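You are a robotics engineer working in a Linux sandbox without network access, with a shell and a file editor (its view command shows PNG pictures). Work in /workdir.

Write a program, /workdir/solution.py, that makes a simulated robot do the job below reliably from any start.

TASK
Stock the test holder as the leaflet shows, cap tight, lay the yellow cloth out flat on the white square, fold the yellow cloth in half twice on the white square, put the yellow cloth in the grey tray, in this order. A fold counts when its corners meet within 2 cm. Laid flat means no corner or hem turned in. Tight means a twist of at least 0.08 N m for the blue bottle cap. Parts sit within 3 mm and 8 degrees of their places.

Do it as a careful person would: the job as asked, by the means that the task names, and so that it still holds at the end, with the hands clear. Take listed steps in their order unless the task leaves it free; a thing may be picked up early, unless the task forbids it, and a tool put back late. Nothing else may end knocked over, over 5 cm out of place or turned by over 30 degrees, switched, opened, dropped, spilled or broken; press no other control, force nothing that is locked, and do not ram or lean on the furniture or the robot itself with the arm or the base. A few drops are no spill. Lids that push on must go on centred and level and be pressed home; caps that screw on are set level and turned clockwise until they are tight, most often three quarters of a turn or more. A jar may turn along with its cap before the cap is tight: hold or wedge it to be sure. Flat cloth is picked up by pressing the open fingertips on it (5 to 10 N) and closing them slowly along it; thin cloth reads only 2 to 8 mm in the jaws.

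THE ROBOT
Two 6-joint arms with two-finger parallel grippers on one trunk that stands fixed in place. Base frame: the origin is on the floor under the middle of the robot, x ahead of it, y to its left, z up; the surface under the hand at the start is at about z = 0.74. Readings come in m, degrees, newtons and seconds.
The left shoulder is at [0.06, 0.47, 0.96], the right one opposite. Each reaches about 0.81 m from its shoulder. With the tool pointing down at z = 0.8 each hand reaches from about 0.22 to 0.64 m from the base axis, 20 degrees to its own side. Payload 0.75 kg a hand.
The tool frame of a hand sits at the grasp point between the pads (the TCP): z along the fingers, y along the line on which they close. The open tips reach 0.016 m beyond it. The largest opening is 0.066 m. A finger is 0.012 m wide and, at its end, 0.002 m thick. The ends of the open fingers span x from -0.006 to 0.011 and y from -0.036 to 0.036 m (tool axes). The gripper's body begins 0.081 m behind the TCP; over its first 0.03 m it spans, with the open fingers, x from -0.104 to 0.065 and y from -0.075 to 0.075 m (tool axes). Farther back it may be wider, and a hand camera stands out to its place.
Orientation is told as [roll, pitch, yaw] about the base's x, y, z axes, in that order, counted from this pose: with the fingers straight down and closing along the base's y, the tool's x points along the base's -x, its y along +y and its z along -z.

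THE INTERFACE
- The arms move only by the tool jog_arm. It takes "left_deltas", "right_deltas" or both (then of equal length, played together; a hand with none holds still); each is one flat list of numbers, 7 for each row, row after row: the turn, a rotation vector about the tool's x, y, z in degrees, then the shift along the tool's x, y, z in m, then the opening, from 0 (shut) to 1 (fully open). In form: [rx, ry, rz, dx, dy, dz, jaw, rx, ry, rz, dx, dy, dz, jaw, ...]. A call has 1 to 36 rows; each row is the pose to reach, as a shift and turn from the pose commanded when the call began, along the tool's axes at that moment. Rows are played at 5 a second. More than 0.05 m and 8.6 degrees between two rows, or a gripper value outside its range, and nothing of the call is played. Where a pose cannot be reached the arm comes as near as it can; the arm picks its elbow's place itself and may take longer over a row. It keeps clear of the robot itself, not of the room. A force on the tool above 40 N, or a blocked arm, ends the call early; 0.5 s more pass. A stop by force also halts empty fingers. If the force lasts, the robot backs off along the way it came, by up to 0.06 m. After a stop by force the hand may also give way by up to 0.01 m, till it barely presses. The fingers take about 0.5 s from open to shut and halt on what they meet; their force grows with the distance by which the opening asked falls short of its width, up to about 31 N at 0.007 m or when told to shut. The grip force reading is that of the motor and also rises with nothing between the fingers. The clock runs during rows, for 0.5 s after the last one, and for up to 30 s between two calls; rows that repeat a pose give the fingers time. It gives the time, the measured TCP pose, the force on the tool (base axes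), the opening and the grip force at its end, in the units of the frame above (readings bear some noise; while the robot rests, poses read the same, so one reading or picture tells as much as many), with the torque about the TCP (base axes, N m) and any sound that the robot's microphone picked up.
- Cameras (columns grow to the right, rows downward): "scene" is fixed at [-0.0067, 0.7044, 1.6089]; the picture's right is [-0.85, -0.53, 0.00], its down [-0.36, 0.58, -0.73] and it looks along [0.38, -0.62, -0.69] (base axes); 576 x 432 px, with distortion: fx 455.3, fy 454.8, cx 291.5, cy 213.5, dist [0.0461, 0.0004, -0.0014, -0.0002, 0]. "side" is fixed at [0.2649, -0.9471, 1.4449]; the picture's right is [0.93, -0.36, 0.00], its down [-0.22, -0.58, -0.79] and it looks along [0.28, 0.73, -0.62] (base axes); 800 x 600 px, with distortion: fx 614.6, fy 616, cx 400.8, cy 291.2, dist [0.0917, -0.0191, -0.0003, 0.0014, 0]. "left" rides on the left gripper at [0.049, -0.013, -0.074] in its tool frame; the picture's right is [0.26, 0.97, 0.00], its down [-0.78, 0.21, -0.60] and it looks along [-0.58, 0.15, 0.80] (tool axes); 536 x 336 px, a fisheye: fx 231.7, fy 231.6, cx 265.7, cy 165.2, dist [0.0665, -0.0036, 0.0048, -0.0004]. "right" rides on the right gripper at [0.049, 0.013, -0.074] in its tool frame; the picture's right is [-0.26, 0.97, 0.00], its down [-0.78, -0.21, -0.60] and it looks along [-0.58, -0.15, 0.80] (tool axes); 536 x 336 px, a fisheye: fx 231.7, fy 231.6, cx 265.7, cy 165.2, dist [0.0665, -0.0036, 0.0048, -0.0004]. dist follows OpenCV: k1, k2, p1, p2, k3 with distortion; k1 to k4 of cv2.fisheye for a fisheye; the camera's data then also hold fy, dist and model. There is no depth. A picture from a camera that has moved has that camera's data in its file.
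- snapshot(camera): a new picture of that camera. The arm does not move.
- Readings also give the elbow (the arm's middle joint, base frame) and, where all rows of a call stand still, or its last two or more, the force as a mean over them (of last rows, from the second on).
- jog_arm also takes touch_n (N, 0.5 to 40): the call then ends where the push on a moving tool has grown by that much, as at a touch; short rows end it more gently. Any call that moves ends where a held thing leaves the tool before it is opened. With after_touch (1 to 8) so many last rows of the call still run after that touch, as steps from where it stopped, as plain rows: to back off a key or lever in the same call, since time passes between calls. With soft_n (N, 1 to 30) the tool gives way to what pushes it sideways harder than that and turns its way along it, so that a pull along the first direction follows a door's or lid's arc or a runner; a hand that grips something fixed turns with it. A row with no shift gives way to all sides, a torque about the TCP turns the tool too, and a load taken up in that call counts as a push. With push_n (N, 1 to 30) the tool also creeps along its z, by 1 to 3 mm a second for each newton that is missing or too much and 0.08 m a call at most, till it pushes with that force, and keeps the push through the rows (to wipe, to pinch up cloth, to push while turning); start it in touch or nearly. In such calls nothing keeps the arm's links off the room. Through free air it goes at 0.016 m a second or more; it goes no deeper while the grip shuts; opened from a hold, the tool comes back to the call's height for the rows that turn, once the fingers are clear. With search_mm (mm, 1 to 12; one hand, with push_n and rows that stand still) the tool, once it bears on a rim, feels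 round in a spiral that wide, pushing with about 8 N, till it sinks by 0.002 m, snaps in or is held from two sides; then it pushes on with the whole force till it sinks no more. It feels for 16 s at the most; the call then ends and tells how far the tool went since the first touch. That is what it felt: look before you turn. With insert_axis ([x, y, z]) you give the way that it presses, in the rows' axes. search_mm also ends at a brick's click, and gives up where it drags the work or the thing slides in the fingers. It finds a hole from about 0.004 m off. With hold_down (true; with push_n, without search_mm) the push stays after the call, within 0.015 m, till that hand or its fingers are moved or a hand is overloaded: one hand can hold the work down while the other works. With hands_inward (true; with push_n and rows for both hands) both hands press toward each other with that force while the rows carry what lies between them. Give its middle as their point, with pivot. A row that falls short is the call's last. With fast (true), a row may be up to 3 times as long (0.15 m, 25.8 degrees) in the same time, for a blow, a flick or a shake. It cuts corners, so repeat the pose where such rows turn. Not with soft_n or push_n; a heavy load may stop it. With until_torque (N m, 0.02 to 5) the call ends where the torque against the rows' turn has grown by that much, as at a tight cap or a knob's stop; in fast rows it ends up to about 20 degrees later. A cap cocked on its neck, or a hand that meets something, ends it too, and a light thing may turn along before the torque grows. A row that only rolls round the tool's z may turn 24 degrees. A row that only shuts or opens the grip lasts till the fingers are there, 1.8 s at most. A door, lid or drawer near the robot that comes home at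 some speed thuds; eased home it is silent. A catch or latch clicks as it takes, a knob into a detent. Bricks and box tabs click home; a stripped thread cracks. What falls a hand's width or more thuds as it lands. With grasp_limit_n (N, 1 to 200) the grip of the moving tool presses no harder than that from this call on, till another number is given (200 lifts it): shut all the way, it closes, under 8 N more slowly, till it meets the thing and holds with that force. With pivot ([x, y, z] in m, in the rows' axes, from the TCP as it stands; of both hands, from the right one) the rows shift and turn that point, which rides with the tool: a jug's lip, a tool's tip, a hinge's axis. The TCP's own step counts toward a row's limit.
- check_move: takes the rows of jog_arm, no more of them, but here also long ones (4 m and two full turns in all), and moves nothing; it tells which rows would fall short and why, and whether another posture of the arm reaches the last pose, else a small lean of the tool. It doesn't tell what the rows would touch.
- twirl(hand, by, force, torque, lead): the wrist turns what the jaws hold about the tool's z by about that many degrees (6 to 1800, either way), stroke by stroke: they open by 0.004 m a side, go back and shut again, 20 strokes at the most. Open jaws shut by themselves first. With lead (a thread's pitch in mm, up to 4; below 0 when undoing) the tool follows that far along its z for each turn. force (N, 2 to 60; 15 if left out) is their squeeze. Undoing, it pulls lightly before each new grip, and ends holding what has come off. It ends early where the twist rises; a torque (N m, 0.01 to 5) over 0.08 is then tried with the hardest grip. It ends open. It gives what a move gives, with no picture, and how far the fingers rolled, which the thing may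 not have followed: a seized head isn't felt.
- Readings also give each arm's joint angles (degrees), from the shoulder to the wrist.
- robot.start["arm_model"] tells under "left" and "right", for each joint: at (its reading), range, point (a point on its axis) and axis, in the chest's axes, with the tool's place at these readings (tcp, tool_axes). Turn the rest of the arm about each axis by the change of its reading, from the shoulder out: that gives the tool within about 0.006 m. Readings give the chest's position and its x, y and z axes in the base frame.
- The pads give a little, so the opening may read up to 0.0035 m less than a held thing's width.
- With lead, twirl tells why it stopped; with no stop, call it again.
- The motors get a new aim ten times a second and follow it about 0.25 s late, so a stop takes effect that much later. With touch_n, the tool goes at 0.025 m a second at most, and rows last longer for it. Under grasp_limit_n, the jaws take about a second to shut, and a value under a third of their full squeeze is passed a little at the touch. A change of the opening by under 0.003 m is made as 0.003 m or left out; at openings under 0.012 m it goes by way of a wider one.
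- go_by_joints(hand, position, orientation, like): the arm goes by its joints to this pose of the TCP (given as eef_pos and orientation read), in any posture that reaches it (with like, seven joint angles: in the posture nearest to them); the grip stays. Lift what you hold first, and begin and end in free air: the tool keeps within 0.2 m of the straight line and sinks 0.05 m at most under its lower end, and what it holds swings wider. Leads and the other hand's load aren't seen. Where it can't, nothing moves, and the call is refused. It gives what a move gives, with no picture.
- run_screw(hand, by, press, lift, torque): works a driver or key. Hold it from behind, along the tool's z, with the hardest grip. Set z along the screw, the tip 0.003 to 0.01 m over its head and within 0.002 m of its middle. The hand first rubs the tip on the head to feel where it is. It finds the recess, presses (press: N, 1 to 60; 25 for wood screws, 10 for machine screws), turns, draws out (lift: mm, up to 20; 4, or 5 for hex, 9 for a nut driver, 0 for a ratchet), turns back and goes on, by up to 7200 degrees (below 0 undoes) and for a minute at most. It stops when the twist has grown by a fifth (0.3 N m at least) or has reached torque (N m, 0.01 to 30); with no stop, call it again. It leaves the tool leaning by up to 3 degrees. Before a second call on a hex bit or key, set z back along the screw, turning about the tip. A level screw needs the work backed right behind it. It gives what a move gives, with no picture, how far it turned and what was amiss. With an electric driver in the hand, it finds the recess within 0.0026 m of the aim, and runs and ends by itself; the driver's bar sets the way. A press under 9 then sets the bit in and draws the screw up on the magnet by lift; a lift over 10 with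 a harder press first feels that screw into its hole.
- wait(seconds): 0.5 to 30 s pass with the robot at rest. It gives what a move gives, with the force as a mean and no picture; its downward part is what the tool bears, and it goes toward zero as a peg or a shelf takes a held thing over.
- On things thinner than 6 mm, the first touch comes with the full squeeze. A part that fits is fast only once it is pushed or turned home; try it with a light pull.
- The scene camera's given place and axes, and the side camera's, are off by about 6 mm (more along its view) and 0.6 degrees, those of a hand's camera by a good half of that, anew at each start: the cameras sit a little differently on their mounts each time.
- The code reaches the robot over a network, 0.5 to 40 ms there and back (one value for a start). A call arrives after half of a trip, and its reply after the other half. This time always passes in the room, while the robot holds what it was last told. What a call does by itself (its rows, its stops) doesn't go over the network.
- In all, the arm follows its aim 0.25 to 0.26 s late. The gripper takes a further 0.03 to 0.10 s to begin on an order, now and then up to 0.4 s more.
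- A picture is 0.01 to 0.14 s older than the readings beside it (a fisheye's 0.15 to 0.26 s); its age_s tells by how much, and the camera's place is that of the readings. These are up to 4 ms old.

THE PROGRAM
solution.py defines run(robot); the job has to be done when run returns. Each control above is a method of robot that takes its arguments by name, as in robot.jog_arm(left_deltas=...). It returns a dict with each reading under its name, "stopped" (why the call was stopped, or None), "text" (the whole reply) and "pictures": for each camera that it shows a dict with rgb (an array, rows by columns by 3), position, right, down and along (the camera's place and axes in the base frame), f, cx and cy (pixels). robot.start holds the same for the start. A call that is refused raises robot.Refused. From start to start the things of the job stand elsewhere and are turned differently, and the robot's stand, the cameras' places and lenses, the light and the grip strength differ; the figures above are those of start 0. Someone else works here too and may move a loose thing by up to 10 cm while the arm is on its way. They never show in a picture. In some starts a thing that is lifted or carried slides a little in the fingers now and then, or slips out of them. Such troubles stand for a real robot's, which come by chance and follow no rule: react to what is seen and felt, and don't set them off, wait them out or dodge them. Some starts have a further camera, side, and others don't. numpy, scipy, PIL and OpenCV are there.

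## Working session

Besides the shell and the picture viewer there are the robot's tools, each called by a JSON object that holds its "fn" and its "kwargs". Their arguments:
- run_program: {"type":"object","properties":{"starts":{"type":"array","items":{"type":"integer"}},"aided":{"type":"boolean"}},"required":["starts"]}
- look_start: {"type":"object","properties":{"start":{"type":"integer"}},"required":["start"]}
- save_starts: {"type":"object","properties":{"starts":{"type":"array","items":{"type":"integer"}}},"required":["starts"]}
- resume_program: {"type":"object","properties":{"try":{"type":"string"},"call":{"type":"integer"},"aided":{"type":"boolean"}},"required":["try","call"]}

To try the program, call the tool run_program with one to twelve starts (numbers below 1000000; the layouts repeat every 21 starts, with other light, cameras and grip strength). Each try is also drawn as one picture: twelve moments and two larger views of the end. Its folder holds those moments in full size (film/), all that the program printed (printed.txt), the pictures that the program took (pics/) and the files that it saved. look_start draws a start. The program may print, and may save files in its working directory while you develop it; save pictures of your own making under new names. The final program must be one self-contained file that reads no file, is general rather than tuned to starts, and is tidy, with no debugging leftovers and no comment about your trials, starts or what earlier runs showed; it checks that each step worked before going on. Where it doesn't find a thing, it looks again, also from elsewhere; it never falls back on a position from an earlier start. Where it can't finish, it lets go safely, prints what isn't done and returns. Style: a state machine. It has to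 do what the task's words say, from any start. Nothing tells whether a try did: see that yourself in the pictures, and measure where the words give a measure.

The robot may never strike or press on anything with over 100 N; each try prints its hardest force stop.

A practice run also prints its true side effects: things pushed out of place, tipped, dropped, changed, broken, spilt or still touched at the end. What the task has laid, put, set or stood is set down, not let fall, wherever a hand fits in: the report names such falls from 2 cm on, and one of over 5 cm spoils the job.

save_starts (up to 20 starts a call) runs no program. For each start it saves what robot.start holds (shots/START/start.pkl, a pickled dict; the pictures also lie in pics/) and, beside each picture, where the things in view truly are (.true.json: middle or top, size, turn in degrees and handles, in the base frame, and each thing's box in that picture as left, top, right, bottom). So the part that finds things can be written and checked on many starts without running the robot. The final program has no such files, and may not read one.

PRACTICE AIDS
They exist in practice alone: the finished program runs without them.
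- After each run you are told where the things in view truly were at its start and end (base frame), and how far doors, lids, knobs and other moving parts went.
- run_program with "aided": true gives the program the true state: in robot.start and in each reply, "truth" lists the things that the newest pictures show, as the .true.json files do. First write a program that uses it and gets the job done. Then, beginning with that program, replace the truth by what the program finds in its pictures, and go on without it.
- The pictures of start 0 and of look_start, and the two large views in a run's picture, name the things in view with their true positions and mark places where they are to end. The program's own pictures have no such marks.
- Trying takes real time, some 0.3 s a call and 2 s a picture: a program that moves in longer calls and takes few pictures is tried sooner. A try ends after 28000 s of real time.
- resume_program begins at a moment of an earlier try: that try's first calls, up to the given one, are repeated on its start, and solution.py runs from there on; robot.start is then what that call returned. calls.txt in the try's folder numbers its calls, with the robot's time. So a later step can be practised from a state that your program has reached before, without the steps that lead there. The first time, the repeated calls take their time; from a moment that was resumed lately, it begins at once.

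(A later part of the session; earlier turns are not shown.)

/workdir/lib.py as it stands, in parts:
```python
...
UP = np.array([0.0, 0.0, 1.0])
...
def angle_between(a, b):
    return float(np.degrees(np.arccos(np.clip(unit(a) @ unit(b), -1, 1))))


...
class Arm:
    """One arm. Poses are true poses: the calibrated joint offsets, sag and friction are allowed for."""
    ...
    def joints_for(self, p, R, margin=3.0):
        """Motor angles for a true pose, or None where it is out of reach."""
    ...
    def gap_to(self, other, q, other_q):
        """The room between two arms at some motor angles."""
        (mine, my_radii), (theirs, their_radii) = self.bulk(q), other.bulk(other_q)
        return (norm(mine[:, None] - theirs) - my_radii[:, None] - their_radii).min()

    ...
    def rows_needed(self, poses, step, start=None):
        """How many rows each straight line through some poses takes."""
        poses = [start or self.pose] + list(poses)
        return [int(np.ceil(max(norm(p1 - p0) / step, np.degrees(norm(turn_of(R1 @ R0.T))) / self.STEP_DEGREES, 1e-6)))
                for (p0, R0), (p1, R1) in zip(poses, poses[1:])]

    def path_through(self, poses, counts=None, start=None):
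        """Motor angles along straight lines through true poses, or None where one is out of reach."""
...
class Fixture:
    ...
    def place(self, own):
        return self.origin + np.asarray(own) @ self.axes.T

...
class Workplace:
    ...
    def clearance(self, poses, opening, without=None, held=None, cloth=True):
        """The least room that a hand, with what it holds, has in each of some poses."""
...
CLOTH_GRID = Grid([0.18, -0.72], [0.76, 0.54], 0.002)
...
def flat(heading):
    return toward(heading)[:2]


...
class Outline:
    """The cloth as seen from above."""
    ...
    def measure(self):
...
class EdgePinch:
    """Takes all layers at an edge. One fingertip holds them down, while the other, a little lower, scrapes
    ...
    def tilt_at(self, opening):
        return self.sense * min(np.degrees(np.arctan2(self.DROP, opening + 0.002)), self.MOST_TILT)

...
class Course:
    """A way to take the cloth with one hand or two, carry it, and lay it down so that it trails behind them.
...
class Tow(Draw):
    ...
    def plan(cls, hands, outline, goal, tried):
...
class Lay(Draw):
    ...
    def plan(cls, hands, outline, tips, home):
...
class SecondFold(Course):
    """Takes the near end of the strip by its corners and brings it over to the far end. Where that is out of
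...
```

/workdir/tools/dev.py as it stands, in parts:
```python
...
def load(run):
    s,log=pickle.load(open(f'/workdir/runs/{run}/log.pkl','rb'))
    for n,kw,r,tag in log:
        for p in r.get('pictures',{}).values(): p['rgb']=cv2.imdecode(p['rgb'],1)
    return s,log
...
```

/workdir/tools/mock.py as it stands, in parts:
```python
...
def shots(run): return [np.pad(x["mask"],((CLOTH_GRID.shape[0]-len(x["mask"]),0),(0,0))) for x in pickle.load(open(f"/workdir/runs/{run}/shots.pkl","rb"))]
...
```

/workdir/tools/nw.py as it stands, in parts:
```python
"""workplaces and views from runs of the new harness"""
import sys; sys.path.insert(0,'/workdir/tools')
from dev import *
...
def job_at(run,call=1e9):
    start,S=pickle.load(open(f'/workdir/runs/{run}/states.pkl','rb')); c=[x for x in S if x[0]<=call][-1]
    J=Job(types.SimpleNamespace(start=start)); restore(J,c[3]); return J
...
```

```bash
cd /workdir && cat > /tmp/ft2.py <<'EOF'
import pickle,numpy as np,cv2
rows=pickle.load(open('/tmp/rows.pkl','rb'))
mm=lambda x:str((np.array(x)*1e3).round().astype(int).tolist()).replace(' ','')
for r in sorted([r for r in rows if r[2]>0.975 and r[5].min()<0.2425],key=lambda r:r[5].min()):
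    print(r[0][:3],r[0][9:],r[1],f'{r[2]:.2f}',r[3],'h',mm(r[4].min()),'th',mm(r[5].min()),'dep',mm([r[6],r[7]]),'bl',mm(r[8].max()),'z',mm(r[9].max()),'in',mm(r[11].max()),'dd',mm(r[10][0]-r[10][1]))
G=[r for r in rows if r[5].min()>=0.2425]
print(len(G))
for name,f in (('share',lambda r:r[2]),('open',lambda r:r[3]),('h',lambda r:r[4].min()),('notch',lambda r:r[6]),('bulge',lambda r:r[7]),('bl',lambda r:r[8].max()),('z',lambda r:r[9].max()),('s-o',lambda r:r[2]-r[3])):
    print(name,np.percentile([f(r) for r in G],[0,5,25,50,75,95,100]).round(4))
EOF
python3 /tmp/ft2.py
```

```text
051 59 1119 0.99 0.95 h 210 th 213 dep [-7,10] bl 6 z 7 in 2 dd 17
048 38 426 0.99 0.95 h 222 th 219 dep [-12,8] bl 4 z 10 in -1 dd -3
046 34 204 1.00 0.97 h 220 th 222 dep [-5,16] bl 10 z 1 in -2 dd -27
046 34 240 0.99 0.96 h 215 th 223 dep [-2,19] bl 16 z 4 in -2 dd -36
046 89 395 0.98 0.92 h 232 th 226 dep [0,11] bl 10 z 18 in 4 dd -33
048 26 224 1.01 0.97 h 224 th 227 dep [-2,11] bl 10 z 3 in -2 dd 19
048 26 323 0.98 0.95 h 222 th 227 dep [-4,8] bl 7 z 3 in -1 dd 23
046 59 186 1.01 0.97 h 232 th 228 dep [-11,13] bl 14 z 2 in 10 dd -3
045 1 1050 1.02 0.96 h 236 th 228 dep [1,16] bl 13 z 16 in 8 dd -22
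046 89 464 1.00 0.94 h 228 th 229 dep [-2,12] bl 13 z 18 in 3 dd -24
066 113 668 0.98 0.95 h 226 th 229 dep [-5,15] bl 6 z 2 in -3 dd 27
046 59 204 1.01 0.96 h 228 th 229 dep [-4,16] bl 10 z 1 in 8 dd -20
046 42 300 1.00 0.97 h 232 th 231 dep [-2,11] bl 13 z 6 in -1 dd 29
048 89 324 0.99 0.93 h 226 th 231 dep [-11,13] bl 9 z 20 in 4 dd 24
066 113 618 0.98 0.94 h 230 th 232 dep [-5,15] bl 8 z 5 in -2 dd 25
066 114 389 0.99 0.97 h 226 th 232 dep [-3,15] bl 8 z 5 in -3 dd 3
046 59 431 1.02 0.97 h 238 th 232 dep [-4,11] bl 9 z 17 in 5 dd -18
048 41 200 0.98 0.95 h 236 th 233 dep [-14,12] bl 10 z 12 in -2 dd -6
066 109 411 1.02 0.96 h 238 th 233 dep [1,17] bl 14 z 4 in 3 dd 1
048 59 427 1.04 0.98 h 234 th 234 dep [-4,15] bl 10 z 11 in 7 dd -14
066 106 498 0.99 0.95 h 232 th 234 dep [-5,11] bl 8 z 9 in -2 dd 12
046 42 318 0.99 0.95 h 234 th 235 dep [-3,10] bl 6 z 11 in 1 dd 31
066 106 624 0.99 0.93 h 234 th 236 dep [-6,8] bl 3 z 5 in -3 dd 24
066 115 554 1.02 0.97 h 232 th 236 dep [-12,18] bl 12 z 16 in 6 dd -6
048 59 445 1.03 0.95 h 243 th 237 dep [-2,13] bl 14 z 11 in 9 dd -21
066 114 432 1.02 0.98 h 236 th 237 dep [-3,9] bl 7 z 4 in -1 dd 3
048 83 263 0.99 0.95 h 234 th 237 dep [-19,17] bl 14 z 12 in 5 dd 13
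048 83 230 1.02 0.99 h 234 th 237 dep [-18,17] bl 13 z 12 in 5 dd 9
066 108 394 0.98 0.94 h 236 th 237 dep [-5,7] bl 2 z 4 in 1 dd 24
046 89 377 1.01 0.97 h 231 th 237 dep [-3,15] bl 15 z 19 in 4 dd -22
048 59 408 1.06 1.0 h 240 th 238 dep [-4,16] bl 14 z 11 in 9 dd -10
048 26 163 0.98 0.95 h 234 th 238 dep [-19,12] bl 10 z 6 in -2 dd -3
049 26 164 0.98 0.95 h 234 th 238 dep [-17,12] bl 9 z 6 in -1 dd -3
048 83 295 0.99 0.95 h 232 th 238 dep [-19,19] bl 15 z 12 in 6 dd 16
048 83 329 0.98 0.95 h 236 th 238 dep [-20,16] bl 13 z 12 in 5 dd 11
066 109 493 1.03 0.97 h 240 th 238 dep [0,15] bl 7 z 3 in 3 dd -18
046 34 320 1.01 0.97 h 240 th 238 dep [-4,13] bl 11 z 13 in 1 dd -6
066 106 735 1.00 0.94 h 234 th 238 dep [-6,8] bl 6 z 7 in -2 dd 19
045 16 475 1.00 0.96 h 228 th 238 dep [-4,9] bl 9 z 11 in 1 dd -12
048 89 196 1.01 0.97 h 232 th 238 dep [-4,7] bl 4 z 3 in -1 dd 9
046 39 425 1.03 0.98 h 238 th 239 dep [-3,12] bl 9 z 1 in -2 dd 13
051 59 789 1.02 1.0 h 236 th 239 dep [-2,13] bl 7 z 17 in -3 dd -4
066 109 597 1.05 1.0 h 242 th 239 dep [2,16] bl 11 z 9 in 2 dd -7
046 62 391 1.00 0.96 h 240 th 239 dep [-3,8] bl 6 z 8 in 0 dd 25
046 62 373 0.99 0.96 h 234 th 239 dep [-4,10] bl 5 z 10 in -1 dd 27
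066 109 475 1.03 0.98 h 238 th 239 dep [0,12] bl 6 z 3 in 2 dd -16
049 26 182 1.00 0.96 h 236 th 239 dep [-6,10] bl 7 z 12 in -1 dd 15
066 116 535 1.01 0.96 h 237 th 239 dep [-5,8] bl 7 z 3 in -1 dd 20
066 110 683 1.00 0.96 h 236 th 240 dep [-6,7] bl 5 z 4 in -2 dd 20
046 89 446 1.05 0.99 h 233 th 240 dep [-3,16] bl 15 z 19 in 4 dd -8
066 106 605 1.03 0.96 h 236 th 240 dep [-6,9] bl 5 z 5 in -2 dd 17
066 109 752 1.03 0.98 h 238 th 240 dep [-2,10] bl 6 z 3 in 1 dd -20
046 34 296 1.01 0.98 h 240 th 240 dep [-4,14] bl 12 z 14 in -1 dd 3
066 110 431 0.99 0.96 h 238 th 240 dep [-2,8] bl 6 z 4 in -2 dd 25
066 106 543 1.02 0.95 h 238 th 240 dep [-3,8] bl 5 z 6 in 0 dd 18
045 1 988 1.00 0.95 h 242 th 240 dep [-20,11] bl 5 z 6 in 1 dd -14
048 83 359 0.99 0.95 h 240 th 240 dep [-23,16] bl 13 z 13 in 6 dd -14
066 109 615 1.03 0.98 h 238 th 241 dep [0,12] bl 7 z 4 in 0 dd -21
066 116 426 0.99 0.94 h 238 th 241 dep [-4,7] bl 7 z 5 in -1 dd 30
066 116 554 1.01 0.97 h 238 th 241 dep [-1,7] bl 7 z 2 in -1 dd 21
066 106 562 0.98 0.95 h 238 th 241 dep [0,8] bl 3 z 6 in -2 dd 27
066 110 567 0.99 0.96 h 236 th 241 dep [-3,8] bl 5 z 5 in 0 dd 24
046 34 344 1.02 0.98 h 234 th 241 dep [2,13] bl 17 z 14 in -2 dd 6
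066 108 442 1.02 0.98 h 240 th 241 dep [-2,9] bl 6 z 3 in 1 dd 17
066 108 510 1.03 0.97 h 240 th 241 dep [-2,9] bl 4 z 1 in -2 dd 12
051 59 578 1.00 0.96 h 240 th 241 dep [-1,7] bl 7 z 3 in 0 dd 20
066 108 462 1.00 0.95 h 240 th 241 dep [-3,7] bl 5 z 2 in 1 dd 20
046 59 480 1.05 1.0 h 238 th 241 dep [-1,9] bl 11 z 17 in 1 dd 0
066 109 511 1.05 0.98 h 240 th 241 dep [1,13] bl 7 z 5 in 2 dd -6
046 42 160 0.98 0.95 h 236 th 241 dep [-12,15] bl 12 z 5 in 1 dd 18
066 109 733 1.05 0.99 h 244 th 241 dep [1,16] bl 12 z 4 in 4 dd -4
048 59 184 1.01 0.97 h 238 th 242 dep [-3,12] bl 5 z 2 in 2 dd 23
066 110 702 0.99 0.96 h 239 th 242 dep [-4,6] bl 4 z 4 in -1 dd 27
046 89 278 1.06 1.0 h 244 th 242 dep [-2,14] bl 13 z 19 in 5 dd -11
048 26 288 1.00 0.96 h 236 th 242 dep [-17,10] bl 10 z 6 in 1 dd -13
066 109 633 1.05 1.0 h 244 th 242 dep [-3,13] bl 5 z 4 in 3 dd -13
066 116 491 1.00 0.95 h 236 th 242 dep [-3,8] bl 8 z 2 in -1 dd 22
066 109 770 1.05 1.0 h 242 th 242 dep [0,11] bl 6 z 4 in 3 dd -7
066 109 825 1.03 0.98 h 240 th 242 dep [-1,11] bl 7 z 3 in 2 dd -18
066 109 807 1.03 0.99 h 240 th 242 dep [0,12] bl 8 z 3 in 2 dd -15
066 110 636 0.98 0.95 h 238 th 242 dep [-4,6] bl 5 z 5 in -1 dd 30
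066 109 457 1.03 0.99 h 242 th 242 dep [-1,17] bl 12 z 4 in 3 dd -1
98
share [0.9873 0.9983 1.014  1.031  1.0438 1.057  1.0641]
open [0.95 0.96 0.97 0.99 1.   1.   1.  ]
h [0.234  0.236  0.242  0.244  0.2462 0.25   0.252 ]
notch [-0.0219 -0.0139 -0.0043 -0.0026 -0.002  -0.0001  0.0006]
bulge [0.0058 0.0063 0.0074 0.0081 0.0093 0.013  0.0155]
bl [0.0034 0.0039 0.005  0.0062 0.0082 0.0106 0.0132]
z [0.001 0.001 0.002 0.004 0.006 0.011 0.015]
s-o [0.0133 0.0261 0.0375 0.0445 0.052  0.0621 0.0664]
```

```bash
cd /workdir && cat tools/nw.py | head -30; cat > /tmp/t1.py <<'EOF'
import sys; sys.path.insert(0,'/workdir/tools')
from nw import *
def synth(c,sx,sy,ang=0):
    O=Outline.__new__(Outline); d=(CLOTH_GRID.xy-c)@np.array([flat(ang),flat(ang+90)]).T
    O.mask=(np.abs(d[...,0])<sx/2)&(np.abs(d[...,1])<sy/2); O.whole=True; O.measure(); return O
J=job_at('066_start108'); W=J.place; H=J.hands; W.heap[:]=0; W.loose=[]
for y in (0.116,0.2):
  for x in (0.29,0.295,0.30,0.31,0.32):
    for ang in (-5,0,5):
        out=[]
        for arm,yy,ways in ((W.arms[0],y+.055,((90,-40),(-90,16))),(W.arms[1],y-.043,((90,32),(90,42)))):
            for w in ways:
                P=EdgePinch(H,arm,np.array([x,yy]),ang,*w)
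                c,pose=H.pose(arm,P.middle,P.heading,True,w[1],P.tilt_at(0.0))
                out.append(f"{P.cost:.1f}/{c:.1f}"+(f" l{angle_between(pose[1][:,2],-UP):.0f} q{np.degrees(arm.joints_for(*pose)).round().astype(int).tolist()}".replace(', ',',') if pose and arm.hand=='left' else ''))
        print(y,x,ang,*out,sep=' | ')
print(np.degrees(W.arms[0].chain.limits).round().tolist())
EOF
python3 /tmp/t1.py
```

```text
"""workplaces and views from runs of the new harness"""
import sys; sys.path.insert(0,'/workdir/tools')
from dev import *
import lib
src=open('/workdir/exp/dbg.py').read(); exec(src[src.index('def restore'):src.index('def note')])
def job_at(run,call=1e9):
    start,S=pickle.load(open(f'/workdir/runs/{run}/states.pkl','rb')); c=[x for x in S if x[0]<=call][-1]
    J=Job(types.SimpleNamespace(start=start)); restore(J,c[3]); return J
def all_views(run,J=None):
    J=J or job_at(run); s,log=load(run); W=J.place; A={a.hand:a for a in W.arms}
    return J,views_of(log,A,{a.hand:W.cameras[a] for a in W.arms}),log
def truth_of(v,name): return [t for t in v.truth or [] if t['name']==name]
0.116 | 0.29 | -5 | 0.3/0.3 l14 q[55,29,117,-25,32,163] | 1.3/1.3 l34 q[40,26,133,118,21,-171] | 1.2/1.2 | inf/inf
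0.116 | 0.29 | 0 | 0.3/0.3 l14 q[55,28,118,-24,31,168] | 1.7/1.7 l28 q[45,25,132,119,11,-164] | 1.2/1.2 | inf/inf
0.116 | 0.29 | 5 | 0.5/0.5 l14 q[54,27,120,-25,26,172] | inf/inf | 1.1/1.1 | 1.8/1.8
0.116 | 0.295 | -5 | 0.3/0.3 l14 q[54,28,117,-24,29,161] | 1.3/1.3 l34 q[39,27,132,115,21,-170] | 1.2/1.2 | inf/inf
0.116 | 0.295 | 0 | 0.3/0.3 l14 q[54,28,117,-24,31,167] | 1.7/1.7 l28 q[44,25,131,115,11,-161] | 1.1/1.1 | 2.0/2.0
0.116 | 0.295 | 5 | 0.4/0.4 l14 q[55,29,116,-24,32,172] | inf/inf | 1.1/1.1 | 1.7/1.7
0.116 | 0.3 | -5 | 0.3/0.3 l14 q[53,29,117,-23,30,160] | 1.2/1.2 l36 q[38,27,132,115,23,-171] | 1.2/1.2 | inf/inf
0.116 | 0.3 | 0 | 0.3/0.3 l14 q[54,29,116,-24,31,166] | 1.6/1.6 l30 q[42,26,131,118,13,-165] | 1.1/1.1 | 2.0/2.0
0.116 | 0.3 | 5 | 0.4/0.4 l14 q[53,28,117,-24,30,170] | inf/inf | 1.1/1.1 | 1.7/1.7
0.116 | 0.31 | -5 | 0.3/0.3 l14 q[52,29,115,-23,30,158] | 1.2/1.2 l37 q[35,29,131,113,26,-171] | 1.1/1.1 | inf/inf
0.116 | 0.31 | 0 | 0.3/0.3 l14 q[52,29,115,-23,31,164] | 1.4/1.4 l34 q[39,27,131,120,19,-170] | 1.1/1.1 | 1.9/1.9
0.116 | 0.31 | 5 | 0.3/0.3 l14 q[52,29,116,-23,30,168] | inf/inf | 1.0/1.0 | 1.7/1.7
0.116 | 0.32 | -5 | 0.3/0.3 l14 q[51,30,114,-22,30,156] | 1.1/1.1 l22 q[44,27,123,29,11,-79] | 1.1/1.1 | inf/inf
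0.116 | 0.32 | 0 | 0.3/0.3 l14 q[51,30,113,-22,32,162] | 1.3/1.3 l36 q[37,28,130,118,22,-170] | 1.0/1.0 | 1.9/1.9
0.116 | 0.32 | 5 | 0.3/0.3 l14 q[51,30,114,-22,30,166] | 1.7/1.7 l30 q[41,26,129,119,11,-163] | 1.0/1.0 | 1.6/1.6
0.2 | 0.29 | -5 | 0.5/0.5 l17 q[49,24,128,-34,31,167] | inf/1.3 l45 q[16,29,142,109,43,171] | 0.4/0.4 | inf/inf
0.2 | 0.29 | 0 | 0.5/0.5 l16 q[49,23,129,-33,30,170] | inf/1.1 l41 q[20,26,145,120,38,170] | 0.4/0.4 | 1.5/1.5
0.2 | 0.29 | 5 | inf/1.0 l14 q[44,21,134,-33,17,171] | inf/1.6 l54 q[12,35,146,120,56,161] | 0.4/0.4 | 1.4/1.4
0.2 | 0.295 | -5 | 0.5/0.5 l17 q[49,24,127,-34,31,166] | inf/1.3 l47 q[15,30,141,107,45,171] | 0.4/0.4 | inf/inf
0.2 | 0.295 | 0 | 0.5/0.5 l16 q[48,24,128,-32,30,169] | inf/1.1 l39 q[21,25,144,119,35,172] | 0.4/0.4 | 1.5/1.5
0.2 | 0.295 | 5 | inf/0.6 l14 q[46,23,130,-32,26,172] | inf/1.6 l54 q[11,35,145,119,56,162] | 0.3/0.3 | 1.3/1.3
0.2 | 0.3 | -5 | inf/0.4 l17 q[48,24,127,-33,31,165] | inf/1.3 l28 q[28,22,140,107,19,-172] | 0.4/0.4 | inf/inf
0.2 | 0.3 | 0 | inf/0.4 l16 q[47,24,127,-32,30,168] | inf/1.2 l43 q[18,28,143,116,40,171] | 0.4/0.4 | 1.4/1.4
0.2 | 0.3 | 5 | inf/0.5 l16 q[47,24,126,-31,32,172] | inf/1.5 l52 q[12,34,144,119,53,164] | 0.3/0.3 | 1.3/1.3
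0.2 | 0.31 | -5 | inf/0.4 l17 q[47,25,125,-33,31,163] | inf/1.2 l30 q[26,23,138,104,22,-171] | 0.3/0.3 | 1.5/1.5
0.2 | 0.31 | 0 | inf/0.4 l16 q[46,25,126,-31,30,166] | inf/1.3 l47 q[15,30,141,112,44,171] | 0.3/0.3 | 1.4/1.4
0.2 | 0.31 | 5 | inf/0.4 l16 q[46,25,125,-30,32,170] | inf/1.4 l49 q[14,31,143,120,47,167] | 0.2/0.2 | 1.2/1.2
0.2 | 0.32 | -5 | inf/0.4 l17 q[46,26,124,-32,32,161] | inf/1.1 l32 q[24,24,137,101,25,-171] | 0.3/0.3 | 1.4/1.4
0.2 | 0.32 | 0 | inf/0.4 l16 q[45,25,124,-31,31,164] | inf/1.3 l30 q[26,23,138,109,20,-172] | 0.2/0.2 | 1.3/1.3
0.2 | 0.32 | 5 | inf/0.4 l15 q[44,25,125,-30,30,167] | inf/1.3 l45 q[16,29,141,119,41,171] | 0.2/0.2 | 1.2/1.2
[[-175.0, 175.0], [-104.0, 70.0], [2.0, 178.0], [-175.0, 175.0], [-105.0, 126.0], [-175.0, 175.0]]
```

```bash
cd /workdir && cat > /tmp/t2.py <<'EOF'
import sys; sys.path.insert(0,'/workdir/tools')
from nw import *
import lib
def outl(run,call):
    s=[s for s in pickle.load(open(f'/workdir/runs/{run}/shots.pkl','rb')) if s['call']==call][0]
    O=Outline.__new__(Outline); O.mask=s['mask']; O.whole=True; O.measure(); return O
def works(self,ways,starts):
    if not ways: print('   no ways'); return False
    cl=[self.hands.place.clearance(way,self.OPENING,cloth=False).min() for way in ways.values()]
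    counts=np.max([arm.rows_needed(way,0.05,starts[arm]) for arm,way in ways.items()],axis=0)
    paths=[arm.path_through(way,counts,starts[arm]) for arm,way in ways.items()]
    gaps=None if any(p is None for p in paths) or len(ways)==1 else np.array([Arm.gap_to(*ways,*pair) for pair in zip(*paths)])
    print('  ',[(round(p.heading),p.least_lean) for p in self.pinches],'clear',np.round(cl,3),'paths',[p is not None for p in paths],'gaps',None if gaps is None else (gaps*1e3).round().astype(int))
    return old(self,ways,starts)
if __name__=='__main__':
    old=Course.works; Course.works=works
    for call in (557,688):
        J=job_at('066_start108',call); W=J.place; H=J.hands; W.heap[:]=0
        try: print(call,SecondFold.plan(H,outl('066_start108',call)).cost)
        except NoWay as e: print(e)
EOF
python3 /tmp/t2.py 2>&1 | cut -c1-200 | awk 'NR<8 || /^[0-9t]/ || NR>14' | head -24
```

```text
   no ways
   no ways
   [(88, -40), (88, 32)] clear [0.03 0.03] paths [True, True] gaps [ 7 14 17 17 17 17 12  9  8 12 16 22 29 25]
   [(-92, 16), (88, 32)] clear [0.05 0.03] paths [True, True] gaps [ -7 -24 -24 -24 -24 -25 -28 -27 -22 -16 -11  -1   9   3]
   [(88, -40), (88, 32)] clear [0.03 0.04] paths [True, True] gaps [ 7 14 17 17 17 17 12  9  9  8  8 16 20 17]
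   [(-92, 16), (88, 32)] clear [0.05 0.04] paths [True, True] gaps [ -7 -24 -24 -22 -23 -25 -28 -27 -22 -21 -20 -10  -5  -7]
   [(88, -40), (88, 32)] clear [0.03 0.05] paths [True, True] gaps [ 7 14 17 19 20 18 17 12 10  9  8  8  8 16 13]
   [(88, -40), (88, 32)] clear [0.03 0.05] paths [True, True] gaps [ 7 14 17 18 19 20 21 21 17 16 14 12 12 11  9]
   [(-92, 16), (88, 32)] clear [0.05 0.05] paths [True, True] gaps [ -7 -24 -24 -22 -21 -20 -19 -19 -24 -23 -23 -21 -21 -21 -22]
the hands find no way to fold the cloth again
   no ways
   no ways
   no ways
   no ways
   [(90, -40), (90, 32)] clear [0.03 0.02] paths [True, True] gaps [ 3 10 12 12 12 12  7  5  5 11 17 25 36 22]
   [(90, -40), (90, 42)] clear [0.03 0.02] paths [True, True] gaps [23 32 35 35 35 35 30 27 25 26 25 25 25 36 22]
688 3.770972304312206
```

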